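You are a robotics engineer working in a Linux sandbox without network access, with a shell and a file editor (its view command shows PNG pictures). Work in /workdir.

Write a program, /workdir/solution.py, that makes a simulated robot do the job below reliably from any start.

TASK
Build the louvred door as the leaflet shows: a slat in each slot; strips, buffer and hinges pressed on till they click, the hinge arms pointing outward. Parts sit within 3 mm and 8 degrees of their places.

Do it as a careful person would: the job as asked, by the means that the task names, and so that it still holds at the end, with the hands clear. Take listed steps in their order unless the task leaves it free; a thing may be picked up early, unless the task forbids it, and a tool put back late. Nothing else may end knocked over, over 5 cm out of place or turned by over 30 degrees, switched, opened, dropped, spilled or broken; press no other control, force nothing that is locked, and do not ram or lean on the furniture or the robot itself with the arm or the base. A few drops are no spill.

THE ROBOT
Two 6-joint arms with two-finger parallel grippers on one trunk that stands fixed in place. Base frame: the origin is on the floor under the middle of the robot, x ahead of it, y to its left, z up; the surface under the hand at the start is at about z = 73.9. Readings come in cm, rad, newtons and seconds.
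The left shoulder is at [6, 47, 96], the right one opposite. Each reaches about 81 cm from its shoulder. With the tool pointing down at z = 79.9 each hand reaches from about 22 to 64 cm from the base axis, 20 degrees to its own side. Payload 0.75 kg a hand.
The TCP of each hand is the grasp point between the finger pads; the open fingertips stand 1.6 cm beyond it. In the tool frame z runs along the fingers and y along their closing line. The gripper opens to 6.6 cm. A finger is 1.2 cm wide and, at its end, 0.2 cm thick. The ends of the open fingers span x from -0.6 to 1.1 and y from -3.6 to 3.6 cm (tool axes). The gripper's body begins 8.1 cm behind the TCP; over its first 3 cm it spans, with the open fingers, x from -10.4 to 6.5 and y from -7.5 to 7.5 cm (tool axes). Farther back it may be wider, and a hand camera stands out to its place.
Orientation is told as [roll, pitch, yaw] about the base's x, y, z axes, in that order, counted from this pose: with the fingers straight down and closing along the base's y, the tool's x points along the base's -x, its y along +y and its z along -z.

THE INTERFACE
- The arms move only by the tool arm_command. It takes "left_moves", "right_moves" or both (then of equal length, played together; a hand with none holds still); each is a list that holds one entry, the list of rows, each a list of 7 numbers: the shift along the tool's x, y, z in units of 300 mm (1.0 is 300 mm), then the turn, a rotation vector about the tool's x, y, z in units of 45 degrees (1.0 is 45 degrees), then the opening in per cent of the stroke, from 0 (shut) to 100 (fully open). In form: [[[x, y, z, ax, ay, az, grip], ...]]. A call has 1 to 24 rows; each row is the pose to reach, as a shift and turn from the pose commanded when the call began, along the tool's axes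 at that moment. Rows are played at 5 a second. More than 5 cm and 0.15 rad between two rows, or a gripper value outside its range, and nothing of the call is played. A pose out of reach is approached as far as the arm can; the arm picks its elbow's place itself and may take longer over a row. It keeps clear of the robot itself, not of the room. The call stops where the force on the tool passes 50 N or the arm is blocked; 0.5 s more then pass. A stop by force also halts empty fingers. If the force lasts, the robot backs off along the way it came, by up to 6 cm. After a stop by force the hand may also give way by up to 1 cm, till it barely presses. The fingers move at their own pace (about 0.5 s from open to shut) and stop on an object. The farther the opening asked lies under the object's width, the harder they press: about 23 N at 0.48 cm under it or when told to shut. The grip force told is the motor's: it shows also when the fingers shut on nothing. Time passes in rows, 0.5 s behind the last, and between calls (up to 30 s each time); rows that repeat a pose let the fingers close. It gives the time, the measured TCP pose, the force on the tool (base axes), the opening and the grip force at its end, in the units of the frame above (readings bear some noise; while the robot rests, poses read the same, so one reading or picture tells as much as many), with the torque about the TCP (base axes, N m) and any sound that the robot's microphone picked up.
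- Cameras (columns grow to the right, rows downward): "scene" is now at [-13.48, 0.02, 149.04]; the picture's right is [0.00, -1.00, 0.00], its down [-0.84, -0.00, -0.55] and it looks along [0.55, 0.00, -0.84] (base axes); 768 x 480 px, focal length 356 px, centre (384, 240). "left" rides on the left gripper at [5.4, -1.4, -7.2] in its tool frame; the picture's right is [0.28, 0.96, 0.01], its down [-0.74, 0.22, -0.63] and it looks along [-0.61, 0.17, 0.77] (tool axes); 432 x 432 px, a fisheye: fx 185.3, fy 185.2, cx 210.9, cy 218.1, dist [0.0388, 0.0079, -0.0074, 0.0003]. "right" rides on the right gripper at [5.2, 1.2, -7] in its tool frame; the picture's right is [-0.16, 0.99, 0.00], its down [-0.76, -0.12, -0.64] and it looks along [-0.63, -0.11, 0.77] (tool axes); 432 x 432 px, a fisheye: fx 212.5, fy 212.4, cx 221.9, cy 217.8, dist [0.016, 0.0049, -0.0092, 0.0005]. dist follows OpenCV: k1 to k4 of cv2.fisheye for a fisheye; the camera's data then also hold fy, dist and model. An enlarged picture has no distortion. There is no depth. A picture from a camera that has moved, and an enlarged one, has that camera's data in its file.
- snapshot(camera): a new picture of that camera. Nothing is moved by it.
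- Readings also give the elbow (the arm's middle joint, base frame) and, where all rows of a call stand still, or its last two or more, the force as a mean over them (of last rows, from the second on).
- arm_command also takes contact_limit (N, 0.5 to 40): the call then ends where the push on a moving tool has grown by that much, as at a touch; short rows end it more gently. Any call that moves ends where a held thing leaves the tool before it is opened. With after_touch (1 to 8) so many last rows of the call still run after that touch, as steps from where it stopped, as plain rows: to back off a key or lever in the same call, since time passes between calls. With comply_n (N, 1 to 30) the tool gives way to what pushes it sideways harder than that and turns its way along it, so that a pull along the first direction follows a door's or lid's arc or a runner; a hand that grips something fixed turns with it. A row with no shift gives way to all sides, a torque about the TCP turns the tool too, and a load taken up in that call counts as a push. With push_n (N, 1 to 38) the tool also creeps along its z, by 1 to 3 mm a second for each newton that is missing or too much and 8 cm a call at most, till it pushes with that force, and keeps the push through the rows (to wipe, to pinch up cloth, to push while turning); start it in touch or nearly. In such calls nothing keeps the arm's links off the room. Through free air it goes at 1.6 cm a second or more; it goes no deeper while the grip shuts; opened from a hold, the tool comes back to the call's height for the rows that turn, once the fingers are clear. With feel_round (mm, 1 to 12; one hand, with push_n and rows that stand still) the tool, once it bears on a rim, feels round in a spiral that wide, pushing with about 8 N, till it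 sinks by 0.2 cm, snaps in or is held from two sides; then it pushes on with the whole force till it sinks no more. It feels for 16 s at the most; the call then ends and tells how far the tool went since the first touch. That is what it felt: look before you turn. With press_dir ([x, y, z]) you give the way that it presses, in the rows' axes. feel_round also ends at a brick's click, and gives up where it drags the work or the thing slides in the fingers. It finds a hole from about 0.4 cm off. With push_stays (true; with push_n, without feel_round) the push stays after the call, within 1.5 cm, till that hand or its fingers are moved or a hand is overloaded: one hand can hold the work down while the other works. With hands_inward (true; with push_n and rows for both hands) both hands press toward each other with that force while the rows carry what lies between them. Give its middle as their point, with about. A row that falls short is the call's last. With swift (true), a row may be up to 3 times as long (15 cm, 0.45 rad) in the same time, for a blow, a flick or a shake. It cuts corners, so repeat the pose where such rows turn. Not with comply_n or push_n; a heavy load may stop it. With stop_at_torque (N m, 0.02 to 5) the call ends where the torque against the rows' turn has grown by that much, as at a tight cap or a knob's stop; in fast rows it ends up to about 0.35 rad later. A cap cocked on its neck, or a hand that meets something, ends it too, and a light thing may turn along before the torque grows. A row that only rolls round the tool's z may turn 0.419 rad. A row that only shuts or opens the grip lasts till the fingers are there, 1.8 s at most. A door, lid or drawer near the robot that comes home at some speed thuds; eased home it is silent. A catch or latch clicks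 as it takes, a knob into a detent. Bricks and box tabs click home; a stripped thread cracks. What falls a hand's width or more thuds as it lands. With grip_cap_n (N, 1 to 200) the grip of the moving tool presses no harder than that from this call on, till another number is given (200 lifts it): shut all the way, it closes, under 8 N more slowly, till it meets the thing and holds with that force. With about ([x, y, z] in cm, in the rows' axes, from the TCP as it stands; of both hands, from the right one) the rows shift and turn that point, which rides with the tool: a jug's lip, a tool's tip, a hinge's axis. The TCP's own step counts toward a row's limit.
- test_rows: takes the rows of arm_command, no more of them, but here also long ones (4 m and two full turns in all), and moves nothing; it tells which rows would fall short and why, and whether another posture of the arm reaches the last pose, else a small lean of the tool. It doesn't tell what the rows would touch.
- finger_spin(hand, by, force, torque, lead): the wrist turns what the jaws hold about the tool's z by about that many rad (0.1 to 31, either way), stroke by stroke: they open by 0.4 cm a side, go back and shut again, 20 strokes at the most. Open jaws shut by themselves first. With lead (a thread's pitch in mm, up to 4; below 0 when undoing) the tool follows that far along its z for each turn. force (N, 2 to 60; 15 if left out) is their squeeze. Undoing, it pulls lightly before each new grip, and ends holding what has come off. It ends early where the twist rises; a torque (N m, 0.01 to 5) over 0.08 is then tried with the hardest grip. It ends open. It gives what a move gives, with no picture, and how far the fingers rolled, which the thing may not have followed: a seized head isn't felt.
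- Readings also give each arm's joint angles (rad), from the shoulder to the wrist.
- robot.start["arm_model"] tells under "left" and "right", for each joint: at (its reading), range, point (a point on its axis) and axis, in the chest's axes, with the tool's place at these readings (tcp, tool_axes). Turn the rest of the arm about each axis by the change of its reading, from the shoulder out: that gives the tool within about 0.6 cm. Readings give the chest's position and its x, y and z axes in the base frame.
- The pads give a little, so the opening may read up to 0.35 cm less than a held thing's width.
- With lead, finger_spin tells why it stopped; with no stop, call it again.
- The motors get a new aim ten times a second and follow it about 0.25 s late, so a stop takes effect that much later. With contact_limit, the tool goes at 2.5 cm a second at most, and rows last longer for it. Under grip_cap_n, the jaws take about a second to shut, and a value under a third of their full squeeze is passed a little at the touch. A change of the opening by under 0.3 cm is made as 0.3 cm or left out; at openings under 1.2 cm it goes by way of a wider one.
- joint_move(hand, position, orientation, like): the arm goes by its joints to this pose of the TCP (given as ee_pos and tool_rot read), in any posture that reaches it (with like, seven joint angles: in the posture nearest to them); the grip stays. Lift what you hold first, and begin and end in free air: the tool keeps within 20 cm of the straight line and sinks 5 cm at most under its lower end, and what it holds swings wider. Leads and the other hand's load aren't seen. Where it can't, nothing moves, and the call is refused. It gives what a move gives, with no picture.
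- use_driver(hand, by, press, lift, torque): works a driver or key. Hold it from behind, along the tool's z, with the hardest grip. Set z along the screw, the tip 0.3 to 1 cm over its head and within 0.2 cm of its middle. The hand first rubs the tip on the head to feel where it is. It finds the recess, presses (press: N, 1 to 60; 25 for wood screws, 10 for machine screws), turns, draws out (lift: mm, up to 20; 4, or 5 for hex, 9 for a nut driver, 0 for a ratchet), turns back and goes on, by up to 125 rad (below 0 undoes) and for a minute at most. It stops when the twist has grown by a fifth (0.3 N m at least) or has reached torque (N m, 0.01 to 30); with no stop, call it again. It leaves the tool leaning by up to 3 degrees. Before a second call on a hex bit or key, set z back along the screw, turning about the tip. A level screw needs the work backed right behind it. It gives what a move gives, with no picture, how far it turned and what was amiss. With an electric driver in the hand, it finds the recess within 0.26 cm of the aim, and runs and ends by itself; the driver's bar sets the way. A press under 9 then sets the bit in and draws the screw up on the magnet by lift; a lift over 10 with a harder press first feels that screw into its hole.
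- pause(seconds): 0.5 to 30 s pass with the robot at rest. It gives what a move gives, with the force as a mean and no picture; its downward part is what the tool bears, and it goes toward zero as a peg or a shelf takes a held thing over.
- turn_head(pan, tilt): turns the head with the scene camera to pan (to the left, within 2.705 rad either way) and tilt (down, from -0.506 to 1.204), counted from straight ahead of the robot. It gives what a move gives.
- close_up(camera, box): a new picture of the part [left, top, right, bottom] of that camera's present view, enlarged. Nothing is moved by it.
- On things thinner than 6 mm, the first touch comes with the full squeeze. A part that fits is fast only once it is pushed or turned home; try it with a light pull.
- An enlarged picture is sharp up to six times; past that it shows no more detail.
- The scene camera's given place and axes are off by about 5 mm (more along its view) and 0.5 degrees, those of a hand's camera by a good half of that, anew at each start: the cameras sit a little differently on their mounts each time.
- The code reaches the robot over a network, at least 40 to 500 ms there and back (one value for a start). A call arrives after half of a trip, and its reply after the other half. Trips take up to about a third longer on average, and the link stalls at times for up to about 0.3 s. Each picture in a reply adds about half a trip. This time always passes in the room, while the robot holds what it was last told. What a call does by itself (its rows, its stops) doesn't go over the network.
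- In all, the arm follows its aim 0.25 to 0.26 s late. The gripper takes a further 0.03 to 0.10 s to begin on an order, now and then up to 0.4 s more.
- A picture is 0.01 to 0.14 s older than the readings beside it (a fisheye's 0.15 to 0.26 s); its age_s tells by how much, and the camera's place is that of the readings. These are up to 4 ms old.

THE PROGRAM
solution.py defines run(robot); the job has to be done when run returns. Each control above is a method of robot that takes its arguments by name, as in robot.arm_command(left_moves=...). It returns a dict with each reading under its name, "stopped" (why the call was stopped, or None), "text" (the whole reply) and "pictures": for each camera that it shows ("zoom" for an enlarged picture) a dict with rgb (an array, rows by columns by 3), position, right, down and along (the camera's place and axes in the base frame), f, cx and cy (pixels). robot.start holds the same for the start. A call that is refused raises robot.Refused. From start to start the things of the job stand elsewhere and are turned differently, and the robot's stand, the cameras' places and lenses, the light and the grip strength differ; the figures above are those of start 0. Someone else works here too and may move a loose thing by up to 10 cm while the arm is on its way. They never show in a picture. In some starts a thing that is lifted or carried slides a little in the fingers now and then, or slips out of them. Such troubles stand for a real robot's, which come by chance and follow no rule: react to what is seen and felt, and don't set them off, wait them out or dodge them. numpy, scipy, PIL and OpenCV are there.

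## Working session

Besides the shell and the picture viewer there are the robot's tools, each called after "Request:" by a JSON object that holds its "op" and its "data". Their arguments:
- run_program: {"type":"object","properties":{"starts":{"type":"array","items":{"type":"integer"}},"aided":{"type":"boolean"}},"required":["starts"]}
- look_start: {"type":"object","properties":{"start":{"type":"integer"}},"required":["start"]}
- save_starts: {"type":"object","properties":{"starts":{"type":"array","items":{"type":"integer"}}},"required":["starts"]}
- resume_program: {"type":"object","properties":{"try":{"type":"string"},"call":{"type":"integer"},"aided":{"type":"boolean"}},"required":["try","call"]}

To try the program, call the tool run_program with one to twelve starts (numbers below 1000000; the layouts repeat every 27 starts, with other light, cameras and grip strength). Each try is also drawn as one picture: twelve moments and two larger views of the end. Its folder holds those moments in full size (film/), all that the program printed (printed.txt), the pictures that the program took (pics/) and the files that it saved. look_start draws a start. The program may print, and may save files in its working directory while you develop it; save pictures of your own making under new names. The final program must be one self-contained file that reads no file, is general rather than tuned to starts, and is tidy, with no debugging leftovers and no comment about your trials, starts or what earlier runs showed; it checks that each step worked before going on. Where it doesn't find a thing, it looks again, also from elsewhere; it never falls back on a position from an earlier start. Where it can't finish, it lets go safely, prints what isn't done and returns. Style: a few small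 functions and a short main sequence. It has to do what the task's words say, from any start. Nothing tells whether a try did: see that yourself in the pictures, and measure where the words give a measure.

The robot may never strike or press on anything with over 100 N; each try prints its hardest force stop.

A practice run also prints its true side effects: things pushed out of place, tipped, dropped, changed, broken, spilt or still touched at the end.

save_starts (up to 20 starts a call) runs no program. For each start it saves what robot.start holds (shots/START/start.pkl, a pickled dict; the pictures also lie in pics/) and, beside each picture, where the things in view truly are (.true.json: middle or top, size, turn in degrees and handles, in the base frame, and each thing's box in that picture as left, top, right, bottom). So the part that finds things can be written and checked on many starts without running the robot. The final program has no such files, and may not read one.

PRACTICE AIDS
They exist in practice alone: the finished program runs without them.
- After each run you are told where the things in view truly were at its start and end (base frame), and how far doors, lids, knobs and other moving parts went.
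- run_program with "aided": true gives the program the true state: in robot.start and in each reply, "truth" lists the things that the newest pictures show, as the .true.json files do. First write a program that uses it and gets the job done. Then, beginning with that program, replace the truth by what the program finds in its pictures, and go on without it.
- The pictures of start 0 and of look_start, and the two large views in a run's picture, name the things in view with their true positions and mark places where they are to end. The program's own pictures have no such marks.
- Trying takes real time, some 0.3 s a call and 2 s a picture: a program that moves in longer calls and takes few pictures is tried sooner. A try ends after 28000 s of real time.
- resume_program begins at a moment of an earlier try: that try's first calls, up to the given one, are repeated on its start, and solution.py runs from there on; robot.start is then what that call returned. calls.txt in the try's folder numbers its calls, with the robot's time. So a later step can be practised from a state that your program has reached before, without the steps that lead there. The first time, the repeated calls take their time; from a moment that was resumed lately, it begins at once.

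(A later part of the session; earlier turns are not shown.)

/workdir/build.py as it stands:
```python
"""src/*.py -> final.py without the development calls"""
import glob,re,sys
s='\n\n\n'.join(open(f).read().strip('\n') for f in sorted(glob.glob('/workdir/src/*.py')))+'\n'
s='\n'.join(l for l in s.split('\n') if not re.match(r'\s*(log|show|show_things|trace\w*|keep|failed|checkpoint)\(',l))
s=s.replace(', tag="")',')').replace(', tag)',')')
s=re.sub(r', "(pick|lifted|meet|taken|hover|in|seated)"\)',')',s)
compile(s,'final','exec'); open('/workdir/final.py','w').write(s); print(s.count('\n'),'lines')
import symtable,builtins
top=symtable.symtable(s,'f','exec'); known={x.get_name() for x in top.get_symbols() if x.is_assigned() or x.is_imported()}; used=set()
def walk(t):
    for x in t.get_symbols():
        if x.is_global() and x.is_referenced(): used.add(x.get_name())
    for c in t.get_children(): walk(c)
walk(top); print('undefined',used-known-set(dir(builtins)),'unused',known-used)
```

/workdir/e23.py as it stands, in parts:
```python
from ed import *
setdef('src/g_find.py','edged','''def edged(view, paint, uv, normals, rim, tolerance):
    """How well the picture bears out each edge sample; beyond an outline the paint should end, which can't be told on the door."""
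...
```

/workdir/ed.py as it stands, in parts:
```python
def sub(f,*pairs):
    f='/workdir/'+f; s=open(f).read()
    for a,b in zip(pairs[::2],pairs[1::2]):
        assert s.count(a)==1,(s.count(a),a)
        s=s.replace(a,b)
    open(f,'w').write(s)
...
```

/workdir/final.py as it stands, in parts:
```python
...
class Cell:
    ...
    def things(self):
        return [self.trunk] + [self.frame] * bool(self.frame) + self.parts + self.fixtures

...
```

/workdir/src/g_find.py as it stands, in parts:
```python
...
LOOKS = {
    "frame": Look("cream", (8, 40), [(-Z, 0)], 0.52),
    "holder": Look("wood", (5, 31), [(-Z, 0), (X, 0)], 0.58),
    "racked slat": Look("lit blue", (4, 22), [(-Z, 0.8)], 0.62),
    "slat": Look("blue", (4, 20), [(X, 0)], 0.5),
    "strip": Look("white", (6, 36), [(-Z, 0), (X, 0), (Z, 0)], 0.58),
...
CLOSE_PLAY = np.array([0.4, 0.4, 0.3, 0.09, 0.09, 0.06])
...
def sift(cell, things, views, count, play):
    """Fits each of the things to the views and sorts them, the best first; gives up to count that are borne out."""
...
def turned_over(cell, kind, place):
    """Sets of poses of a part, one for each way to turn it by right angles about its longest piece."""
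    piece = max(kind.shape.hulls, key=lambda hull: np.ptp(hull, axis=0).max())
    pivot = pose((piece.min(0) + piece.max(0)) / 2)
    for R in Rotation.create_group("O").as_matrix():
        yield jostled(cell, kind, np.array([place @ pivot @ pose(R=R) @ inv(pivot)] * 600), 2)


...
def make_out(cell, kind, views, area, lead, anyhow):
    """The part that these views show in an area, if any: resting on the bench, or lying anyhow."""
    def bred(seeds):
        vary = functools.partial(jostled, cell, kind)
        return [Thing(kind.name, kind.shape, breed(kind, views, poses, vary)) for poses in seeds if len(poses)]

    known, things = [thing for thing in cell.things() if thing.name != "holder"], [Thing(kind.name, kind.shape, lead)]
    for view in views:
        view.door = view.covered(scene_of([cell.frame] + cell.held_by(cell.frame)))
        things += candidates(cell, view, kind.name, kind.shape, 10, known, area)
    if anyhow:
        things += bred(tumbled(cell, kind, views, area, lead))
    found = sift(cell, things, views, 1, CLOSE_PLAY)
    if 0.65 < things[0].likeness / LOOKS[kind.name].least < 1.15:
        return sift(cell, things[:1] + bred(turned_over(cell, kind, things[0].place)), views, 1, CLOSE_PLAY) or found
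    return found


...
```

View /workdir/v.png

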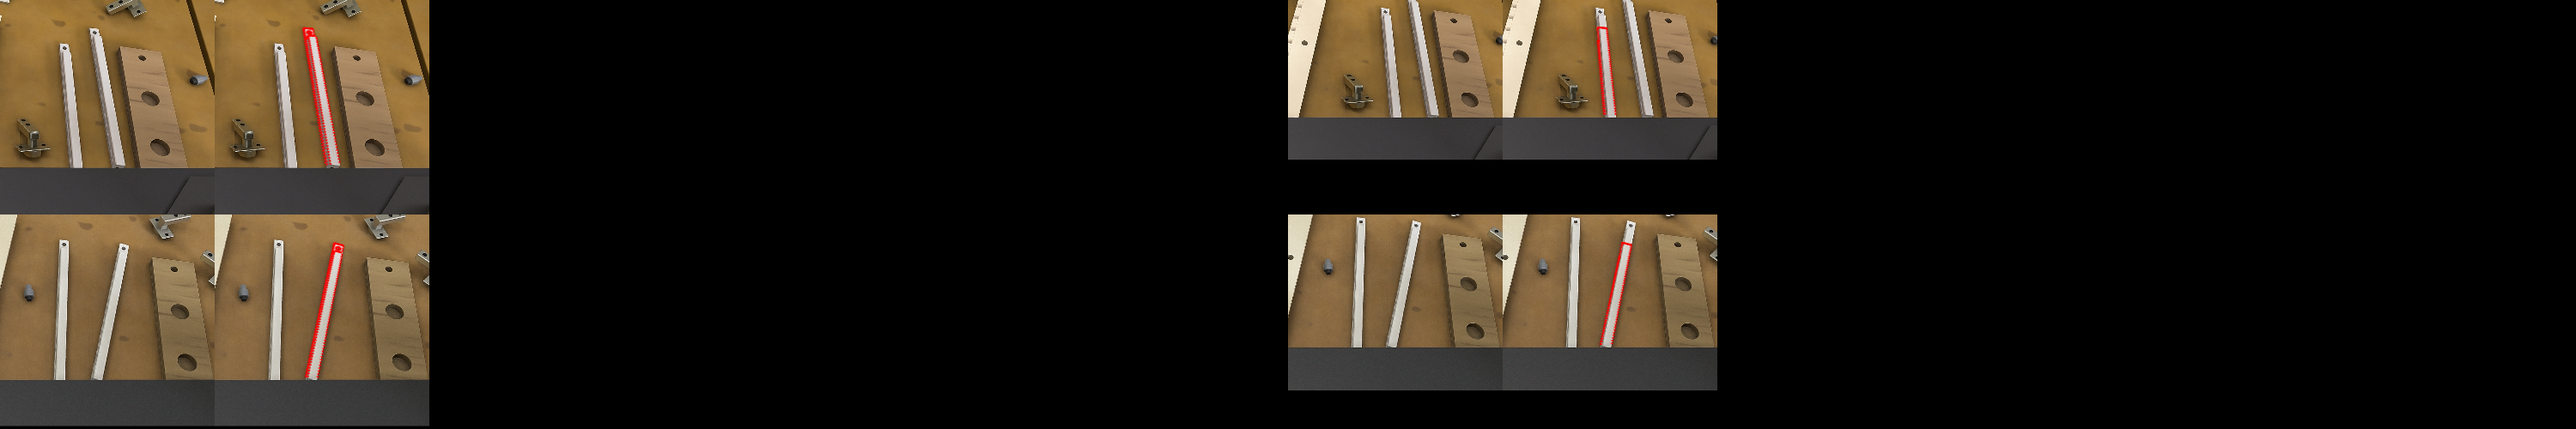

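```bash
cd /workdir && cat > e24.py <<'E'
from ed import *
sub('src/g_find.py','''    found = sift(cell, things, views, 1, CLOSE_PLAY)
    if 0.65 < things[0].likeness / LOOKS[kind.name].least < 1.15:
        return sift(cell, things[:1] + bred(turned_over(cell, kind, things[0].place)), views, 1, CLOSE_PLAY) or found
    return found
''','''    found, least = sift(cell, things, views, 1, CLOSE_PLAY), LOOKS[kind.name].least
    if 0.65 * least < things[0].likeness < 1.15 * least:
        found = sift(cell, things[:1] + bred(turned_over(cell, kind, things[0].place)), views, 1, CLOSE_PLAY)
    return [thing for thing in found if thing.likeness > 1.06 * least]
''')
E
python e24.py && python build.py && wc -l final.py && cp -r src bak/src_038 && cat sol_dev.py sol_drop.py sol_near.py && grep -n "def with_drops" -A32 dev.py
```

```text
1954 lines
undefined set() unused {'run'}
1954 final.py
import sys; sys.path.insert(0,'/workdir')
import dev
def run(robot): dev.dev_run(robot)
import sys; sys.path.insert(0,'/workdir')
import dev
def run(robot):
    dev.with_drops(robot); dev.dev_run(robot)
import sys; sys.path.insert(0,'/workdir')
import dev
def run(robot):
    dev.with_near_drops(robot); dev.dev_run(robot)
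173:def with_drops(robot,which=None):
174-    """opens the fingers once for some of the seats, on a random move"""
175-    rng=np.random.default_rng(int(abs(sum(robot.start['left_ee_pos'])*1e4))+SEED[0]); play=Arm.play; cells=[]; cp=checkpoint
176-    plan={i:int(rng.choice([0,0,1,1,2,3])) for i in (which or [rng.integers(0,4),rng.integers(4,8),rng.integers(8,10),rng.integers(10,12),12])}
177-    def check(cell,name): cells[:]=[cell]; cp(cell,name)
178-    def dropping(arm,path,pace=1.0,free=True):
179-        cell=cells and cells[0]; held=cell and cell.held_by(arm); i=cell and len(cell.held_by(cell.frame))
180-        if held and i in plan:
181-            plan[i]-=1
182-            if plan[i]<0:
183-                del plan[i]; u=rng.uniform(.3,1)*len(path); k=int(u); P=[arm.q]+list(path)
184-                play(arm,P[1:k+1]+[P[k]+(u-k)*(P[k+1]-P[k])],pace); log('DROP',held[0].name,held[0].pose[:3,3]); print(CALLS[0],'DROP',held[0].name,held[0].pose[:3,3].round())
185-                arm.grip(min(arm.width+1.5,STROKE)); arm.grip(0); cell.robot.robot.pending=held[0].name; raise Failed('dropped')
186-        play(arm,path,pace,free)
187-    Arm.play=dropping; globals()['checkpoint']=check
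188-SEED=[0]
189-
190-def with_near_drops(robot):
191-    """tries has_landed on empty seats, and opens the fingers near some seats"""
192-    rng=np.random.default_rng(int(abs(sum(robot.start['left_ee_pos'])*1e4))+SEED[0]); play=Arm.play; cells=[]; cp=checkpoint
193-    plan={i:int(rng.integers(0,5)) for i in [rng.integers(0,4),rng.integers(4,8),rng.integers(8,10),rng.integers(10,12),12]}
194-    def check(cell,name):
195-        cells[:]=[cell]; cp(cell,name); i=len(cell.held_by(cell.frame)); seat=seats(cell.scale)[i][1]
196-        if i in (0,4,7,8,9,10,12):
197-            cell.mishaps=1; r=has_landed(cell,Thing(name,cell.kinds[name].shape,cell.frame.pose@seat),seat); log('EMPTY',name,r); r and print('FALSE LANDED',name); park(cell,*cell.arms)
198-    def dropping(arm,path,pace=1.0,free=True):
199-        cell=cells and cells[0]; held=cell and cell.held_by(arm); i=cell and len(cell.held_by(cell.frame))
200-        if held and i in plan and size((held[0].pose-cell.frame.pose@seats(cell.scale)[i][1])[:3,3])<7.5:
201-            plan[i]-=1
202-            if plan[i]<0:
203-                del plan[i]; log('DROP',held[0].name,held[0].pose[:3,3]); print(CALLS[0],'DROP',held[0].name)
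204-                arm.grip(min(arm.width+1.,STROKE)); arm.grip(0); cell.robot.robot.pending=held[0].name; raise Failed('dropped')
205-        play(arm,path,pace,free)
```

```bash
cd /workdir && cat src/d_arm.py src/f_plan.py
```

```text
# ---------------------------------------------------------------- the arms

UPPER_ARM, FOREARM, HAND, ELBOW_BEND, STROKE = 30.594, 30.0, 19.97, 0.1965, 6.6
AXES = (Z, Y, Y, Z, Y, Z)
JOINT_RANGE = np.array([(-3.0, -1.8, 0.4, -3.03, 0.15, -3.03), (3.0, 1.22, 3.0, 3.03, 2.2, 3.03)])
JOINT_OFFSET = np.array([0.018, 0.008, 0.01, 0.045, 0.028, 0.028])
DEAD_BAND = np.array([0.0015, 0.011, 0.0055, 0.0015, 0.0015, 0.0015])
SAG = np.array([0, 0.02, 0.006, 0, 0, 0])
STIFFNESS = 100 * np.array([70, 235, 250, 55, 85, 10])
HAND_PLAY = np.repeat([0.08, 0.004], 3)


class Controls:
    """Calls the robot's controls, and notes whether a part has been heard to click home and not to pop out again."""

    def __init__(self, robot):
        self.robot, self.start, self.clicked = robot, robot.start, False
        self.gains = {camera: white_balance(picture["rgb"]) for camera, picture in robot.start["pictures"].items()}

    def call(self, control, **arguments):
        try:
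            reply = getattr(self.robot, control)(**arguments)
        except self.robot.Refused as refusal:
            raise Failed(f"{control} was refused: {refusal}") from None
        for sound in re.findall("snap|click|pop", str(reply.get("heard"))):
            self.clicked = sound != "pop"
        return reply

    def picture(self, camera, box=None):
        """A picture, or a part of it enlarged, without the camera's colour cast."""
        reply = self.call("close_up", camera=camera, box=box) if box else self.call("snapshot", camera=camera)
        picture = reply["pictures"]["zoom" if box else camera]
        return {**picture, "rgb": (picture["rgb"] * self.gains[camera]).round().clip(0, 255).astype(np.uint8)}


class Arm:
    """One arm. Its joint angles q are the true ones: the readings plus the offsets found for them."""

    def __init__(self, robot, name):
        self.robot, self.name, self.side = robot, name, 1 if name == "left" else -1
        self.shoulder = np.add(robot.start["chest position"], robot.start["arm_model"][name]["point"][1])
        self.offset, self.way, self.trim, self.opening = np.zeros(6), np.zeros(6), np.eye(4), STROKE
        self.note(robot.start)
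        self.command, self.benches = self.read, []
        self.mount = inv(self.hand) @ View(robot.start["pictures"][name]).told

    def note(self, reply):
        self.reply, self.width = reply, reply[self.name + "_width"]
        self.read = np.delete(reply[self.name + "_joint angles"], 2) * [-self.side, 1, 1, -self.side, 1, -self.side]

    @property
    def q(self):
        return self.read + self.offset

    @property
    def hand(self):
        return self.fk(self.q) @ self.trim

    pose = hand

    def links(self, q):
        """The poses at the six joints and at the TCP."""
        T, poses = pose(self.shoulder), []
        for axis, angle, length in zip(AXES, q + [0, ELBOW_BEND, -ELBOW_BEND, 0, 0, 0],
                                       (0, UPPER_ARM, FOREARM, 0, 0, HAND)):
            poses.append(T @ turn(axis * angle))
            T = poses[-1] @ shift(z=length)
        return np.array(poses + [T])

    def fk(self, q):
        return self.links(q)[-1]

    def ik(self, T):
        """Joint angles for one hand pose or many; out of reach, the elbow comes out stretched."""
        T = T @ inv(self.trim)
        wrist = T[..., :3, 3] - HAND * T[..., :3, 2] - self.shoulder
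        elbow = np.arccos(np.clip((size(wrist) ** 2 - UPPER_ARM ** 2 - FOREARM ** 2) / (2 * UPPER_ARM * FOREARM), -1, 1))
        pan = np.arctan2(wrist[..., 1], wrist[..., 0])
        lift = np.arccos(unit(wrist)[..., 2]) - np.arctan2(np.sin(elbow), UPPER_ARM / FOREARM + np.cos(elbow))
        forearm = Rotation.from_euler("ZY", np.c_[pan.ravel(), (lift + elbow).ravel()]).as_matrix()
        M = forearm.reshape(*pan.shape, 3, 3).mT @ T[..., :3, :3]
        return np.stack([pan, lift - ELBOW_BEND, elbow + ELBOW_BEND, np.arctan2(M[..., 1, 2], M[..., 0, 2]),
                         np.arccos(M[..., 2, 2].clip(-1, 1)), np.arctan2(M[..., 2, 1], -M[..., 2, 0])], -1)

    def margin(self, T):
        """How far the joints stay from their limits at these hand poses."""
        read = self.ik(T) - self.offset
        return np.minimum(read - JOINT_RANGE[0], JOINT_RANGE[1] - read).min(-1)

    def send(self, commands, pace=1.0):
        """Plays joint commands as rows."""
        poses = [self.fk(self.command)]
        for a, b in zip([self.command] + commands, commands):
            for count in itertools.count(1):
                steps = [self.fk(q) for q in np.linspace(a, b, count + 1)]
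                strides = np.array([twist(inv(u) @ v) for u, v in zip(steps, steps[1:])])
                if size(strides[:, :3]).max() < 4.8 * pace and size(strides[:, 3:]).max() < 0.14 * pace:
                    break
            poses += steps[1:]
        for first in range(0, len(poses) - 1, 20):
            rows = [[*(twist(inv(poses[first]) @ T) / np.repeat([30, 45 * DEG], 3)).tolist(), 100 * self.opening / STROKE]
                    for T in poses[first + 1:first + 21]]
            self.note(self.robot.call("arm_command", **{self.name + "_moves": [rows]}))
            trace(self)
            if self.reply["stopped"]:
                self.command = self.read - SAG
                raise Failed(f"the {self.name} arm stopped: {self.reply['stopped']}")
            if "out of reach" in self.reply["text"]:
                raise Short(f"the {self.name} arm falls short")
        self.command = commands[-1]

    def play(self, path, pace=1.0, free=True):
        """Goes through joint angles, leading each joint by its dead band. A free move ends without contact."""
        commands, before = [], self.read
        for a, b in zip([self.q, *path], path):
            way = np.where(np.abs(b - a) > 0.002, np.sign(b - a), self.way)
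            if np.any(way != self.way):
                commands.append(([self.command] + commands)[-1] + (way - self.way) * DEAD_BAND)
            commands.append(b - self.offset - SAG + way * DEAD_BAND)
            self.way = way
        try:
            self.send(commands + commands[-1:], pace)
        except Short:
            free = True
        if free:
            stuck = np.abs(self.read - before) < 0.0015
            self.way = np.where(stuck, ((self.command - self.read + SAG) / DEAD_BAND).clip(-1, 1), self.way)
            self.command = self.read - SAG + self.way * DEAD_BAND

    def slide(self, goal, free=True):
        """Moves the hand along a straight line; the shorter that is, the slower."""
        step = twist(inv(self.hand) @ goal)
        shares = np.linspace(0, 1, int(size(step[:3]) / 2) + 2)[1:]
        path = self.ik(np.array([self.hand @ untwist(step * k) for k in shares]))
        self.play(list(path), np.clip(size(step[:3]) / 10, 0.09, 0.25), free)

    def strain(self, q, point):
        """How far each joint has to be commanded beyond q, for each newton that presses a point straight down."""
        links = self.links(q)[:6]
        return np.einsum("ni,nij,nj->n", np.cross(point - links[:, :3, 3], -Z), links[:, :3, :3], AXES) / STIFFNESS

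    def press(self, point, most):
        """Presses a point straight down, harder and harder, till there is a click; then eases off without pulling."""
        rest, read, first, strain = self.command, self.read, self.hand[:3, 3], self.strain(self.q, point)
        with contextlib.suppress(Failed):
            with contextlib.suppress(Short):
                for force in most * np.array([0.2, 0.42, 0.6, 0.73, 0.83, 0.92, 1]):
                    felt = size(self.reply.get(self.name + "_mean force", self.reply[self.name + "_contact_force"]))
                    log("   press", force, felt, self.robot.clicked, self.hand[:3, 3] - first)
                    if self.robot.clicked or felt > 45 or size(self.hand[:3, 3] - first) > 1.2:
                        break
                    self.send([rest + force * strain] * 3)
            self.send(list(np.linspace(self.command, rest + self.read - read + 3 * strain, 7)))
            log("   eased", self.reply[self.name + "_contact_force"], self.hand[:3, 3] - first)

    def grip(self, opening):
        """Sets the fingers; where the jolt of their touch stops them, they are told once more."""
        self.opening = float(np.clip(opening, 0, STROKE))
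        try:
            self.send([self.command] * 3)
        except Failed:
            self.send([self.command] * 3)

    def view(self):
        self.note(self.robot.call("pause", seconds=0.5))
        view = View(self.robot.picture(self.name))
        self.benches += [view.bench] * (len(self.benches) < 7)
        view.eye, view.arm, view.bench = self.hand @ self.mount, self, np.median(self.benches, 0)
        return view


# ---------------------------------------------------------------- grasps and their choice

HAND_OVER_COST = 3.0
AWKWARD_COST = 18.0
LAY_DOWN_COST = 28.0
SPARE = 1.4
Pick = collections.namedtuple("Pick", "cost arm grasp width skew")


class Kind:
    """A kind of part. Its grasps are tool poses in the part's frame, by [symmetry, grasp]."""

    def __init__(self, name, count, shape, scale, symmetries, holds):
        self.name, self.count, self.shape, self.symmetries = name, count, shape.scaled(scale), np.array(symmetries)
        found = []
        for (point, R, width, cost), flip in itertools.product(holds, (90, -90)[:1 + (len(symmetries) == 1)]):
            grasp = pose(np.multiply(point, scale)) @ R @ turn(Z * flip * DEG) @ TOOL_DOWN @ pose(-PINCH)
            if gap(self.shape, gripper_shape(round(width * scale + 1, 1)), grasp) > 0.3:
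                found.append((grasp, round(width * scale, 1), cost))
        grasps, self.widths, self.costs = map(np.array, zip(*found))
        self.grasps = self.symmetries[:, None] @ grasps

    def for_grasps(self, function):
        """function(grasps, their width) for all grasps."""
        values = np.zeros(self.grasps.shape[:2])
        for width in np.unique(self.widths):
            values[:, self.widths == width] = function(self.grasps[:, self.widths == width], width)
        return values

    def swap_costs(self, held, held_width):
        """What it costs to take the part by each grasp from a hand that holds it so; each hand is open in its turn."""
        def room(grasps, width):
            least = np.full(grasps.shape[:2], np.inf)
            for widths in ((held_width, width), (held_width, width + SPARE), (held_width + SPARE, width)):
                if (free := least > 0.35).any():
                    giver, taker = (gripper_shape(round(w, 1)) for w in widths)
                    least[free] = np.minimum(least[free], gap(giver, taker, inv(held) @ grasps[free]))
            return least

        rooms = self.for_grasps(room)
        return np.where(rooms > 0.35, HAND_OVER_COST + 1.3 / rooms.clip(0.35), np.inf)

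    def swaps(self):
        return np.array([self.swap_costs(*held).min(0) for held in zip(self.grasps[0], self.widths)])


def holds(across, width, points, pitches, cost=0.0):
    """Pinches across one of a part's axes, pitched about it; off the middle or leaning, they cost more."""
    R = {"x": pose(), "y": turn(Z * np.pi / 2), "z": turn(-Y * np.pi / 2)}[across]
    return [(p, R @ turn(X * a * DEG), width, cost + p[1] ** 2 / 20 + 0.8 * np.sin(a * DEG) ** 2)
            for p in points for a in pitches]


def kinds_of_kit(scale):
    leans, all_round = (-52, -45, -30, -15, 0, 15, 30, 45, 52), range(-165, 181, 15)
    halves = [turn(axis * np.pi) for axis in (0 * Z, Z, X, Y)]
    slat = (holds("x", 0.6, [(0, y, 0.8) for y in (-5, -2.5, 0, 2.5, 5)], leans)
            + holds("z", 3.2, [(0.2, y, 0) for y in (-6.5, -4.5, -2.5, 0, 2.5, 4.5, 6.5)], leans[2:-2], 1.0))
    strip = [hold for lean in leans + (180,) for hold in holds(
        "x", 1.45, [(0, y, 1.05 + 0.15 * abs(np.sin(lean * DEG))) for y in (-11, -8, -5, -2.5, 0, 2.5, 5, 8, 11)], [lean])]
    hinge = (holds("x", 1.56, [(0, y, 2.2) for y in (0, 1.3, 2.6, 3.9)], all_round)
             + holds("x", 2.56, [(0, 0, -0.7)], (-150, 150, 180), 0.5)
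             + holds("y", 2.56, [(0, 0, -0.6)], (-150, 150, 180), 0.5)
             + holds("y", 5.4, [(0, 1.95, 2.2)], leans, 1.5))
    buffer = (holds("x", 1.6, [(0, 0, 0.75)], all_round) + holds("x", 1.0, [(0, 0, -0.8)], all_round, 0.5)
              + holds("z", 2.9, [(0.1, 0, 0.35)], (0,), 1.5))
    return {"slat": Kind("slat", 8, SLAT, scale, halves, slat),
            "strip": Kind("strip", 2, STRIP, scale, halves[:2], strip),
            "hinge": Kind("hinge", 2, HINGE, scale, halves[:1], hinge),
            "buffer": Kind("buffer", 1, BUFFER, scale, [turn(Z * a * DEG) for a in all_round], buffer)}


def seats(scale):
    """The places of the parts in the frame, in the leaflet's order."""
    def at(x, y, z=0):
        return pose(np.array([x, y, z]) * scale)

    return ([("slat", at(10.5 - SLOT_PITCH * k, 0, -1.5) @ turn(Y * SLOT_LEAN)) for k in range(8)]
            + [("strip", at(0, y) @ turn(Z * np.pi / 2)) for y in (-7.8, 7.8)]
            + [("hinge", at(x, 10.3)) for x in (-10.5, 10.5)] + [("buffer", at(0, -10.3))])


def backed(T, way):
    """Poses moved by a vector, or each by its own."""
    T = T.copy()
    T[..., :3, 3] += way
    return T


def reach_costs(cell, arm, hands, way, width, but):
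    """What it costs to bring the hand to each pose from the side that way points to. To graze something costs much."""
    margin = np.minimum(arm.margin(hands), arm.margin(backed(hands, 4 * way)))
    room = np.full(margin.shape, -np.inf)
    room[margin > 0.03] = cell.room(arm, gripper_shape(round(width, 1)), hands[margin > 0.03], but)
    tight = 0.3 / room.clip(0.05) + (room < 0.05) * (AWKWARD_COST - 50 * room.clip(-1))
    stretch = (1.1 - arm.ik(hands)[..., 2]).clip(0)
    return np.where(room > -0.25, 0.15 / margin.clip(0.03) + tight + 4 * stretch ** 2, np.inf)


def press_costs(cell, arm, hands, width, part):
    """The same for a press, which needs room for a command far below the hand."""
    costs = reach_costs(cell, arm, hands, Z, width, [part])
    fine = np.isfinite(costs)
    if fine.any():
        aims = np.array([q + 42 * arm.strain(q, T[:3, 3]) - arm.offset for q, T in zip(arm.ik(hands[fine]), hands[fine])])
        room = gap(cell.trunk.bulk, gripper_shape(2), np.array([arm.fk(q) for q in aims]))
        costs[fine] += 12 * ((room < -0.2) | np.any(aims != aims.clip(*JOINT_RANGE), 1))
    return costs


def seat_costs(cell, arm, part, seat, grasps, width):
    """A hinge is best pressed right over its cup. A slat is held by its faces, and let go before it is home."""
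    if part.kind.name != "slat":
        levered = (part.kind.name == "hinge") & (apply(grasps, PINCH[None])[..., 0, 1] > 1.7 * cell.scale)
        return press_costs(cell, arm, cell.frame.pose @ seat @ shift(z=0.15) @ grasps, width + 0.3, part) + 10 * levered
    goal = cell.frame.pose @ seat @ shift(z=1.0)
    return reach_costs(cell, arm, goal @ grasps, goal[:3, 2], width + 0.3, [part]) + (np.inf if width > 1 else 0)


def pick_costs(cell, arm, part, skew):
    def costs(grasps, width):
        hands = part.pose @ grasps @ skew
        return reach_costs(cell, arm, hands, Z, min(width + SPARE, STROKE), [part]) + 6 * hands[..., 2, 1] ** 2

    return part.kind.for_grasps(costs)


def choose_pick(cell, part, to_go, tries=60):
    """The best way to pick a part up; where it is hard to get at, the hand is skewed against the grasp."""
    skews, costs, later = [], [], np.array([[cell.varied(to_go[arm])] for arm in cell.arms])
    for attempt in range(tries):
        angles = RANDOM.uniform(-1, 1, 3) * [0.4, 0.15, 0.4] * min(1, 4 * attempt / tries)
        skews.append(pose(PINCH) @ turn(angles) @ pose(-PINCH))
        costs.append([pick_costs(cell, arm, part, skews[-1]) for arm in cell.arms] + later + 12 * size(angles[::2]))
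        if np.min(costs) <= later.min() + 12 + attempt / 6:
            break
    attempt, side, symmetry, index = np.unravel_index(np.argmin(costs), np.shape(costs))
    log("pick", cell.arms[side].name, gname(part.kind, index), np.min(costs), attempt, twist(skews[attempt])[3:])
    return Pick(np.min(costs), cell.arms[side], part.kind.grasps[symmetry, index], part.kind.widths[index], skews[attempt])


def costs_to_go(cell, part, seat):
    """For each arm and grasp, what it costs from there to seat the part; it may be handed over or laid down on the way."""
    kind = part.kind
    direct = {arm: kind.for_grasps(functools.partial(seat_costs, cell, arm, part, seat)).min(0) + 2 * kind.costs
              for arm in cell.arms}
    costs = direct
    for _ in range(3):
        costs = {arm: np.minimum(direct[arm], kind.costs + (kind.swaps + costs[cell.other(arm)]).min(1))
                 for arm in cell.arms}
    return {arm: np.minimum(costs[arm], fresh_start(costs) + kind.costs) for arm in cell.arms}


def fresh_start(to_go):
    """What it costs to lay a part down and to seat it from there."""
    return LAY_DOWN_COST + min(costs.min() for costs in to_go.values())


def cheapest(costs, complaint):
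    """The index of the least cost."""
    if not np.isfinite(costs).any():
        raise Failed(complaint)
    return np.unravel_index(np.argmin(costs), np.shape(costs))
```

```bash
cd /workdir && cp sol_dev.py solution.py; df -h /workdir | tail -1
```

```text
/dev/vda        252G   26G   57G  31% /
```

Request:
{"op": "run_program", "data": {"starts": [189,190,191,192,193,194,195,196,197,198], "aided": true}}

```text
start 189: the program ran to its end; ended at 1455 s after 1007 calls; force stops 0; side effects: none; picture: runs/038_start189/film.png
truly, at the start (base frame, cm): door frame middle [45.3, -2.9, 76.2], turned -101.0 degrees; louvre slat middle [59.4, 41.9, 76.4], turned 0.0 degrees; louvre slat middle [58.7, 38.8, 76.4], turned 0.0 degrees; louvre slat middle [58.0, 35.8, 76.4], turned 0.0 degrees; louvre slat middle [57.3, 32.8, 76.4], turned 0.0 degrees; louvre slat middle [56.6, 29.8, 76.4], turned 0.0 degrees; louvre slat middle [55.9, 26.7, 76.4], turned 0.0 degrees; louvre slat middle [55.3, 23.7, 76.4], turned 0.0 degrees; louvre slat middle [54.6, 20.7, 76.4], turned 0.0 degrees; cover strip middle [39.6, -25.6, 74.7], turned -4.0 degrees; cover strip middle [60.9, -25.3, 74.7], turned -90.0 degrees; door hinge middle [49.1, -43.8, 75.4], turned 122.0 degrees; door hinge middle [33.1, -43.4, 76.0], turned 67.0 degrees; door buffer middle [40.3, -43.4, 74.7], turned -177.0 degrees; hinge holder middle [42.4, -34.7, 74.8], turned -97.0 degrees; leaflet middle [76.7, -11.6, 87.2], turned -100.0 degrees
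truly, at the end (base frame, cm): door frame middle [46.2, -2.6, 76.2], turned -103.0 degrees; louvre slat middle [48.5, 8.0, 75.8], turned 77.0 degrees; louvre slat middle [47.9, 5.0, 75.8], turned 77.0 degrees; louvre slat middle [47.2, 1.9, 75.8], turned 77.0 degrees; louvre slat middle [46.4, -1.1, 75.8], turned 77.0 degrees; louvre slat middle [45.8, -4.1, 75.8], turned 77.0 degrees; louvre slat middle [45.0, -7.1, 75.8], turned 77.0 degrees; louvre slat middle [44.4, -10.1, 75.8], turned 77.0 degrees; louvre slat middle [43.7, -13.2, 75.8], turned 77.0 degrees; cover strip middle [38.3, -0.8, 78.3], turned 77.0 degrees; cover strip middle [54.0, -4.4, 78.3], turned -103.0 degrees; door hinge middle [60.6, 5.3, 78.4], turned -102.0 degrees; door hinge middle [55.8, -15.9, 78.4], turned -103.0 degrees; door buffer middle [35.8, -0.2, 77.8], turned -147.0 degrees; corner post middle [37.6, 80.3, 82.2], turned -96.0 degrees; plinth clip middle [40.4, -73.9, 76.1], turned -95.0 degrees
723 F strip is not where it should be
The door is built.
real 1372 cpu 153

start 190: the program ran to its end; ended at 1561 s after 945 calls; force stops 0; side effects: none; picture: runs/038_start190/film.png
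truly, at the start (base frame, cm): door frame middle [39.7, 12.3, 76.3], turned 0.0 degrees; louvre slat middle [37.9, 53.1, 76.5], turned 100.0 degrees; louvre slat middle [38.4, 50.1, 76.5], turned 100.0 degrees; louvre slat middle [38.9, 47.2, 76.5], turned 100.0 degrees; louvre slat middle [39.4, 44.3, 76.5], turned 100.0 degrees; louvre slat middle [39.9, 41.4, 76.5], turned 100.0 degrees; louvre slat middle [40.5, 38.5, 76.5], turned 100.0 degrees; louvre slat middle [41.0, 35.6, 76.5], turned 100.0 degrees; louvre slat middle [41.5, 32.6, 76.5], turned 100.0 degrees; cover strip middle [43.2, -12.4, 74.9], turned 0.0 degrees; cover strip middle [41.3, -34.8, 74.9], turned -178.0 degrees; door hinge middle [70.3, -20.5, 76.2], turned -125.0 degrees; door hinge middle [50.5, -5.0, 75.4], turned -58.0 degrees; door buffer middle [35.4, -3.2, 74.9], turned 112.0 degrees; slat rack middle [39.7, 42.8, 75.1], turned -80.0 degrees; hinge holder middle [40.9, -28.7, 75.0], turned -87.0 degrees
truly, at the end (base frame, cm): door frame middle [41.2, 14.7, 76.3], turned 12.0 degrees; louvre slat middle [31.1, 12.5, 75.9], turned 12.0 degrees; louvre slat middle [34.0, 13.3, 75.9], turned 12.0 degrees; louvre slat middle [36.9, 13.9, 75.9], turned 12.0 degrees; louvre slat middle [39.8, 14.5, 75.9], turned 12.0 degrees; louvre slat middle [42.7, 15.0, 75.9], turned 12.0 degrees; louvre slat middle [45.6, 15.6, 75.9], turned 12.0 degrees; louvre slat middle [48.5, 16.3, 75.9], turned 12.0 degrees; louvre slat middle [51.4, 17.0, 75.9], turned 12.0 degrees; cover strip middle [42.8, 7.2, 78.3], turned 12.0 degrees; cover strip middle [39.6, 22.3, 78.3], turned -168.0 degrees; door hinge middle [48.9, 28.4, 78.4], turned 13.0 degrees; door hinge middle [28.7, 24.1, 78.4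], turned 11.0 degrees; door buffer middle [43.3, 4.8, 77.9], turned -83.0 degrees; slat rack middle [39.7, 42.8, 75.1], turned -80.0 degrees; cupboard top middle [38.1, 70.5, 77.5], turned 171.0 degrees
The door is built.
real 1396 cpu 146

start 191: the program ran to its end; ended at 1938 s after 1049 calls; force stops 0; side effects: none; picture: runs/038_start191/film.png
truly, at the start (base frame, cm): door frame middle [44.5, -3.1, 77.3], turned -87.0 degrees; louvre slat middle [31.9, 42.9, 77.5], turned 122.0 degrees; louvre slat middle [33.6, 40.1, 77.5], turned 122.0 degrees; louvre slat middle [35.3, 37.4, 77.5], turned 122.0 degrees; louvre slat middle [37.0, 34.7, 77.5], turned 122.0 degrees; louvre slat middle [38.7, 32.0, 77.5], turned 122.0 degrees; louvre slat middle [40.4, 29.3, 77.5], turned 122.0 degrees; louvre slat middle [42.1, 26.5, 77.5], turned 122.0 degrees; louvre slat middle [43.8, 23.8, 77.5], turned 122.0 degrees; cover strip middle [47.5, -26.1, 75.8], turned 0.0 degrees; cover strip middle [45.9, -45.7, 75.8], turned -1.0 degrees; door hinge middle [69.5, -34.6, 77.1], turned -86.0 degrees; door hinge middle [51.0, -30.9, 76.4], turned -97.0 degrees; door buffer middle [33.8, -30.8, 75.7], turned 35.0 degrees; slat rack middle [37.9, 33.3, 76.0], turned -58.0 degrees; hinge holder middle [46.8, -37.3, 75.8], turned -86.0 degrees
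truly, at the end (base frame, cm): door frame middle [44.8, -2.7, 77.3], turned -87.0 degrees; louvre slat middle [44.2, 8.5, 76.8], turned 93.0 degrees; louvre slat middle [44.3, 5.3, 76.8], turned 93.0 degrees; louvre slat middle [44.5, 2.0, 76.8], turned 93.0 degrees; louvre slat middle [44.6, -1.2, 76.8], turned 93.0 degrees; louvre slat middle [44.8, -4.4, 76.8], turned 93.0 degrees; louvre slat middle [45.0, -7.6, 76.8], turned 93.0 degrees; louvre slat middle [45.2, -10.8, 76.8], turned 93.0 degrees; louvre slat middle [45.3, -14.0, 76.8], turned 93.0 degrees; cover strip middle [36.5, -3.2, 79.4], turned 93.0 degrees; cover strip middle [53.1, -2.3, 79.4], turned 93.0 degrees; door hinge middle [58.2, -13.2, 79.6], turned -87.0 degrees; door hinge middle [56.9, 9.2, 79.6], turned -87.0 degrees; door buffer middle [33.8, -3.3, 78.9], turned -127.0 degrees; corner post middle [29.9, 75.6, 82.2], turned -73.0 degrees; cupboard top middle [38.3, 61.1, 78.2], turned -173.0 degrees
740 F right arm stopped: stopped in row 12 (ri
The door is built.
real 1617 cpu 169

start 192: the program ran to its end; ended at 1642 s after 1193 calls; force stops 0; side effects: none; picture: runs/038_start192/film.png
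truly, at the start (base frame, cm): door frame middle [38.6, 0.6, 77.0], turned -16.0 degrees; louvre slat middle [36.1, 35.6, 77.2], turned 81.0 degrees; louvre slat middle [37.4, 33.1, 77.2], turned 81.0 degrees; louvre slat middle [38.7, 30.6, 77.2], turned 81.0 degrees; louvre slat middle [39.9, 28.1, 77.2], turned 81.0 degrees; louvre slat middle [41.2, 25.6, 77.2], turned 81.0 degrees; louvre slat middle [42.4, 23.1, 77.2], turned 81.0 degrees; louvre slat middle [43.7, 20.5, 77.2], turned 81.0 degrees; louvre slat middle [45.0, 18.0, 77.2], turned 81.0 degrees; cover strip middle [32.3, -19.9, 75.7], turned -10.0 degrees; cover strip middle [32.1, -27.4, 75.7], turned -21.0 degrees; door hinge middle [39.4, -45.4, 76.9], turned -50.0 degrees; door hinge middle [49.0, -40.9, 76.9], turned -166.0 degrees; door buffer middle [35.5, -15.2, 75.7], turned -98.0 degrees; hinge holder middle [29.0, -37.2, 75.7], turned -99.0 degrees; slat rack middle [40.5, 26.8, 75.9], turned -63.0 degrees
truly, at the end (base frame, cm): door frame middle [39.6, -1.1, 77.0], turned -28.0 degrees; louvre slat middle [31.0, 3.4, 76.6], turned 152.0 degrees; louvre slat middle [33.5, 2.1, 76.6], turned 152.0 degrees; louvre slat middle [35.9, 0.8, 76.6], turned 152.0 degrees; louvre slat middle [38.4, -0.5, 76.6], turned 152.0 degrees; louvre slat middle [40.9, -1.7, 76.6], turned 152.0 degrees; louvre slat middle [43.4, -3.1, 76.6], turned 152.0 degrees; louvre slat middle [45.9, -4.4, 76.6], turned 152.0 degrees; louvre slat middle [48.3, -5.8, 76.6], turned 152.0 degrees; cover strip middle [36.2, -7.6, 78.9], turned -28.0 degrees; cover strip middle [43.0, 5.3, 78.9], turned -28.0 degrees; door hinge middle [53.6, 4.2, 79.0], turned -28.0 degrees; door hinge middle [36.2, 13.4, 79.0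], turned -28.0 degrees; door buffer middle [35.1, -9.6, 78.5], turned -82.0 degrees; hinge holder middle [29.0, -37.2, 75.7], turned -99.0 degrees; plinth clip middle [27.4, -74.3, 77.0], turned -99.0 degrees
The door is built.
real 1553 cpu 165

start 193: the program ran to its end; ended at 1460 s after 974 calls; force stops 0; side effects: none; picture: runs/038_start193/film.png
truly, at the start (base frame, cm): door frame middle [41.4, -1.5, 77.1], turned 7.0 degrees; louvre slat middle [23.5, 42.1, 77.3], turned 101.0 degrees; louvre slat middle [25.4, 40.0, 77.3], turned 101.0 degrees; louvre slat middle [27.4, 37.8, 77.3], turned 101.0 degrees; louvre slat middle [29.3, 35.7, 77.3], turned 101.0 degrees; louvre slat middle [31.3, 33.5, 77.3], turned 101.0 degrees; louvre slat middle [33.2, 31.4, 77.3], turned 101.0 degrees; louvre slat middle [35.2, 29.2, 77.3], turned 101.0 degrees; louvre slat middle [37.1, 27.1, 77.3], turned 101.0 degrees; cover strip middle [43.3, -21.1, 75.7], turned 12.0 degrees; cover strip middle [45.1, -28.9, 75.7], turned -172.0 degrees; door hinge middle [64.9, -23.2, 76.9], turned -87.0 degrees; door hinge middle [40.2, -46.4, 76.9], turned 109.0 degrees; door buffer middle [67.6, -38.5, 75.7], turned -22.0 degrees; hinge holder middle [46.8, -36.2, 75.8], turned -79.0 degrees; slat rack middle [30.3, 34.6, 75.9], turned -48.0 degrees
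truly, at the end (base frame, cm): door frame middle [39.6, 2.4, 77.1], turned 24.0 degrees; louvre slat middle [30.4, -1.8, 76.7], turned -156.0 degrees; louvre slat middle [33.0, -0.7, 76.7], turned 24.0 degrees; louvre slat middle [35.7, 0.6, 76.7], turned 24.0 degrees; louvre slat middle [38.3, 1.8, 76.7], turned 24.0 degrees; louvre slat middle [40.9, 3.0, 76.7], turned 24.0 degrees; louvre slat middle [43.6, 4.1, 76.7], turned 24.0 degrees; louvre slat middle [46.3, 5.3, 76.7], turned 24.0 degrees; louvre slat middle [48.9, 6.6, 76.7], turned 24.0 degrees; cover strip middle [42.7, -4.5, 79.0], turned -156.0 degrees; cover strip middle [36.5, 9.3, 79.0], turned 25.0 degrees; door hinge middle [25.6, 8.7, 79.2], turned 24.0 degrees; door hinge middle [44.1, 17.1, 79.2], turned 25.0 degrees; door buffer middle [43.7, -6.7, 78.6], turned -105.0 degrees; board rest middle [29.7, 61.0, 75.6], turned -93.0 degrees; cupboard top middle [32.9, 66.6, 78.1], turned -180.0 degrees
513 F left arm stopped: stopped in row 15 (lef
The door is built.
real 1346 cpu 170

start 194: the program ran to its end; ended at 1343 s after 940 calls; force stops 0; side effects: none; picture: runs/038_start194/film.png
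truly, at the start (base frame, cm): door frame middle [41.3, 8.8, 76.3], turned -175.0 degrees; louvre slat middle [45.5, 56.3, 76.5], turned 105.0 degrees; louvre slat middle [46.3, 53.5, 76.5], turned 105.0 degrees; louvre slat middle [47.0, 50.8, 76.5], turned 105.0 degrees; louvre slat middle [47.8, 48.1, 76.5], turned 105.0 degrees; louvre slat middle [48.5, 45.3, 76.5], turned 105.0 degrees; louvre slat middle [49.2, 42.6, 76.5], turned 105.0 degrees; louvre slat middle [50.0, 39.9, 76.5], turned 105.0 degrees; louvre slat middle [50.7, 37.1, 76.5], turned 105.0 degrees; cover strip middle [53.9, -9.9, 75.0], turned -174.0 degrees; cover strip middle [49.8, -14.9, 75.0], turned 4.0 degrees; door hinge middle [49.2, -23.1, 76.7], turned -86.0 degrees; door hinge middle [51.0, -31.9, 76.2], turned 137.0 degrees; door buffer middle [66.7, -22.7, 75.0], turned 30.0 degrees; slat rack middle [48.1, 46.7, 75.2], turned -75.0 degrees; hinge holder middle [44.9, -23.4, 75.0], turned -86.0 degrees
truly, at the end (base frame, cm): door frame middle [43.9, 8.2, 76.3], turned -175.0 degrees; louvre slat middle [53.7, 9.2, 75.9], turned -175.0 degrees; louvre slat middle [50.9, 8.9, 75.9], turned -175.0 degrees; louvre slat middle [48.1, 8.7, 75.9], turned -175.0 degrees; louvre slat middle [45.3, 8.3, 75.9], turned -175.0 degrees; louvre slat middle [42.4, 8.1, 75.9], turned -175.0 degrees; louvre slat middle [39.6, 7.9, 75.9], turned -175.0 degrees; louvre slat middle [36.8, 7.6, 75.9], turned -175.0 degrees; louvre slat middle [34.0, 7.3, 75.9], turned -175.0 degrees; cover strip middle [43.2, 15.5, 78.2], turned 5.0 degrees; cover strip middle [44.5, 0.9, 78.2], turned 5.0 degrees; door hinge middle [54.7, -2.1, 78.3], turned -175.0 degrees; door hinge middle [35.1, -3.9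, 78.3], turned -174.0 degrees; door buffer middle [43.0, 17.9, 77.8], turned 163.0 degrees; cupboard top middle [32.4, 76.2, 77.5], turned -171.0 degrees; board rest middle [34.4, 75.1, 74.9], turned -81.0 degrees
The door is built.
real 1250 cpu 143

start 195: the program ran to its end; ended at 1819 s after 1144 calls; force stops 0; side effects: none; picture: runs/038_start195/film.png
truly, at the start (base frame, cm): door frame middle [38.4, -6.8, 76.6], turned -80.0 degrees; louvre slat middle [37.8, 40.9, 76.8], turned 101.0 degrees; louvre slat middle [38.4, 37.8, 76.8], turned 101.0 degrees; louvre slat middle [39.0, 34.7, 76.8], turned 101.0 degrees; louvre slat middle [39.6, 31.6, 76.8], turned 101.0 degrees; louvre slat middle [40.3, 28.5, 76.8], turned 101.0 degrees; louvre slat middle [40.9, 25.4, 76.8], turned 101.0 degrees; louvre slat middle [41.5, 22.3, 76.8], turned 101.0 degrees; louvre slat middle [42.1, 19.1, 76.8], turned 101.0 degrees; cover strip middle [50.4, -27.2, 75.2], turned 10.0 degrees; cover strip middle [50.6, -48.6, 75.2], turned 11.0 degrees; door hinge middle [64.8, -35.0, 75.8], turned 4.0 degrees; door hinge middle [66.8, -29.3, 76.5], turned 77.0 degrees; door buffer middle [53.3, -32.9, 75.1], turned -57.0 degrees; hinge holder middle [48.7, -41.7, 75.2], turned -78.0 degrees; slat rack middle [39.9, 30.0, 75.4], turned -79.0 degrees
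truly, at the end (base frame, cm): door frame middle [38.7, -6.5, 76.6], turned -80.0 degrees; louvre slat middle [36.6, 4.3, 76.2], turned 100.0 degrees; louvre slat middle [37.3, 1.2, 76.2], turned 100.0 degrees; louvre slat middle [37.9, -1.9, 76.2], turned 100.0 degrees; louvre slat middle [38.4, -5.0, 76.2], turned 100.0 degrees; louvre slat middle [39.1, -8.1, 76.2], turned 100.0 degrees; louvre slat middle [39.5, -11.3, 76.2], turned 100.0 degrees; louvre slat middle [40.1, -14.4, 76.2], turned 100.0 degrees; louvre slat middle [40.8, -17.5, 76.2], turned 100.0 degrees; cover strip middle [30.6, -8.0, 78.8], turned 101.0 degrees; cover strip middle [46.8, -5.1, 78.8], turned -79.0 degrees; door hinge middle [53.2, -15.2, 78.9], turned -80.0 degrees; door hinge middle [49.1, 6.6, 78.9], turned -80.0 degrees; door buffer middle [28.0, -8.5, 78.3], turned -173.0 degrees; corner post middle [19.5, 71.1, 81.5], turned -66.0 degrees; cupboard top middle [24.9, 59.4, 77.5], turned -165.0 degrees
692 F strip has been moved
779 F right arm stopped: stopped in row 6 (rig
975 F hinge is not where it should be
The door is built.
real 1626 cpu 188

start 196: the program ran to its end; ended at 1783 s after 1008 calls; force stops 0; side effects: none; picture: runs/038_start196/film.png
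truly, at the start (base frame, cm): door frame middle [38.5, 1.7, 76.7], turned -101.0 degrees; louvre slat middle [53.5, 44.4, 76.9], turned -178.0 degrees; louvre slat middle [52.6, 41.5, 76.9], turned -177.0 degrees; louvre slat middle [53.8, 38.8, 76.9], turned -178.0 degrees; louvre slat middle [54.0, 35.9, 76.9], turned -178.0 degrees; louvre slat middle [54.1, 33.1, 76.9], turned -178.0 degrees; louvre slat middle [54.2, 30.3, 76.9], turned -178.0 degrees; louvre slat middle [54.4, 27.5, 76.9], turned -178.0 degrees; louvre slat middle [54.5, 24.7, 76.9], turned -178.0 degrees; cover strip middle [53.5, -16.5, 75.4], turned -88.0 degrees; cover strip middle [36.9, -20.3, 75.4], turned 13.0 degrees; door hinge middle [30.1, -46.8, 76.5], turned 150.0 degrees; door hinge middle [39.7, -44.7, 76.5], turned -59.0 degrees; door buffer middle [22.8, -30.3, 75.4], turned 90.0 degrees; slat rack middle [54.0, 34.5, 75.6], turned -87.0 degrees; hinge holder middle [37.1, -31.7, 75.4], turned -62.0 degrees
truly, at the end (base frame, cm): door frame middle [38.8, 1.6, 76.7], turned -102.0 degrees; louvre slat middle [40.8, 11.2, 76.3], turned -102.0 degrees; louvre slat middle [40.1, 8.5, 76.3], turned 78.0 degrees; louvre slat middle [39.7, 5.7, 76.3], turned 78.0 degrees; louvre slat middle [39.1, 2.9, 76.3], turned 78.0 degrees; louvre slat middle [38.5, 0.2, 76.3], turned 78.0 degrees; louvre slat middle [37.9, -2.6, 76.3], turned 78.0 degrees; louvre slat middle [37.3, -5.3, 76.3], turned 78.0 degrees; louvre slat middle [36.8, -8.1, 76.3], turned 78.0 degrees; cover strip middle [46.0, 0.1, 78.6], turned -102.0 degrees; cover strip middle [31.6, 3.1, 78.6], turned 78.0 degrees; door hinge middle [47.8, -10.3, 78.7], turned -101.0 degrees; door hinge middle [51.8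, 9.0, 78.7], turned -101.0 degrees; door buffer middle [29.3, 3.5, 78.2], turned 158.0 degrees; plinth clip middle [34.8, -73.3, 76.8], turned -98.0 degrees; leg plate middle [41.6, -74.2, 76.6], turned -98.0 degrees
The door is built.
real 1641 cpu 152

start 197: the program ran to its end; ended at 2074 s after 1122 calls; force stops 0; side effects: none; picture: runs/038_start197/film.png
truly, at the start (base frame, cm): door frame middle [41.6, -1.0, 76.3], turned -91.0 degrees; louvre slat middle [54.0, 43.2, 76.5], turned -164.0 degrees; louvre slat middle [54.8, 40.4, 76.5], turned -164.0 degrees; louvre slat middle [55.5, 37.7, 76.5], turned -164.0 degrees; louvre slat middle [56.2, 35.0, 76.5], turned -164.0 degrees; louvre slat middle [57.0, 32.3, 76.5], turned -164.0 degrees; louvre slat middle [56.3, 29.2, 76.5], turned -165.0 degrees; louvre slat middle [58.5, 26.9, 76.5], turned -164.0 degrees; louvre slat middle [59.2, 24.2, 76.5], turned -164.0 degrees; cover strip middle [60.2, -19.3, 75.0], turned -87.0 degrees; cover strip middle [42.0, -28.6, 75.0], turned 178.0 degrees; door hinge middle [46.8, -42.4, 76.0], turned 42.0 degrees; door hinge middle [42.7, -42.9, 75.6], turned -81.0 degrees; door buffer middle [52.1, -24.4, 75.0], turned -154.0 degrees; corner post middle [43.1, 83.6, 82.5], turned -108.0 degrees; corner post middle [49.3, 81.6, 82.5], turned -108.0 degrees
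truly, at the end (base frame, cm): door frame middle [42.3, -0.1, 76.3], turned -92.0 degrees; louvre slat middle [42.6, 9.7, 75.9], turned 88.0 degrees; louvre slat middle [42.5, 6.9, 75.9], turned 88.0 degrees; louvre slat middle [42.4, 4.1, 75.9], turned 88.0 degrees; louvre slat middle [42.4, 1.3, 75.9], turned 88.0 degrees; louvre slat middle [42.2, -1.5, 75.9], turned 88.0 degrees; louvre slat middle [42.1, -4.3, 75.9], turned 88.0 degrees; louvre slat middle [42.0, -7.1, 75.9], turned 88.0 degrees; louvre slat middle [42.0, -9.9, 75.9], turned 88.0 degrees; cover strip middle [35.0, 0.2, 78.2], turned -92.0 degrees; cover strip middle [49.6, -0.4, 78.2], turned 88.0 degrees; door hinge middle [53.1, -10.3, 78.3], turned -91.0 degrees; door hinge middle [53.8, 9.3, 78.3], turned -93.0 degrees; door buffer middle [32.7, 0.3, 77.7], turned 1.0 degrees; plinth clip middle [39.7, -73.7, 76.3], turned -97.0 degrees
The door is built.
real 1787 cpu 212

start 198: the program ran to its end; ended at 1798 s after 1302 calls; force stops 0; side effects: none; picture: runs/038_start198/film.png
truly, at the start (base frame, cm): door frame middle [47.0, -8.0, 76.9], turned -92.0 degrees; louvre slat middle [52.6, 39.2, 77.1], turned 114.0 degrees; louvre slat middle [51.7, 36.2, 77.1], turned 114.0 degrees; louvre slat middle [50.7, 33.2, 77.1], turned 114.0 degrees; louvre slat middle [49.8, 30.2, 77.1], turned 114.0 degrees; louvre slat middle [48.9, 27.2, 77.1], turned 114.0 degrees; louvre slat middle [48.0, 24.2, 77.1], turned 114.0 degrees; louvre slat middle [47.1, 21.2, 77.1], turned 114.0 degrees; louvre slat middle [46.1, 18.2, 77.1], turned 114.0 degrees; cover strip middle [48.4, -31.1, 75.4], turned 6.0 degrees; cover strip middle [55.1, -35.9, 75.4], turned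 2.0 degrees; door hinge middle [59.4, -51.7, 76.0], turned -100.0 degrees; door hinge middle [39.6, -52.2, 76.7], turned 19.0 degrees; door buffer middle [48.8, -53.2, 75.4], turned -118.0 degrees; hinge holder middle [49.0, -44.1, 75.5], turned -92.0 degrees; slat rack middle [49.4, 28.7, 75.6], turned -107.0 degrees
truly, at the end (base frame, cm): door frame middle [47.7, -7.6, 76.9], turned -91.0 degrees; louvre slat middle [47.8, 3.4, 76.5], turned 89.0 degrees; louvre slat middle [47.7, 0.2, 76.5], turned 89.0 degrees; louvre slat middle [47.8, -2.9, 76.5], turned 89.0 degrees; louvre slat middle [47.6, -6.0, 76.5], turned 89.0 degrees; louvre slat middle [47.5, -9.2, 76.5], turned 89.0 degrees; louvre slat middle [47.5, -12.3, 76.5], turned 89.0 degrees; louvre slat middle [47.5, -15.5, 76.5], turned 89.0 degrees; louvre slat middle [47.6, -18.6, 76.5], turned 89.0 degrees; cover strip middle [39.5, -7.4, 79.0], turned -91.0 degrees; cover strip middle [55.8, -7.7, 79.0], turned 89.0 degrees; door hinge middle [60.4, 3.2, 79.1], turned -91.0 degrees; door hinge middle [60.0, -18.8, 79.1], turned -91.0 degrees; door buffer middle [36.9, -7.4, 78.5], turned -146.0 degrees; corner post middle [40.0, 75.3, 82.1], turned -88.0 degrees; corner post middle [45.9, 75.5, 82.1], turned -88.0 degrees
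927 F strip does not go in
The door is built.
real 1680 cpu 182
```

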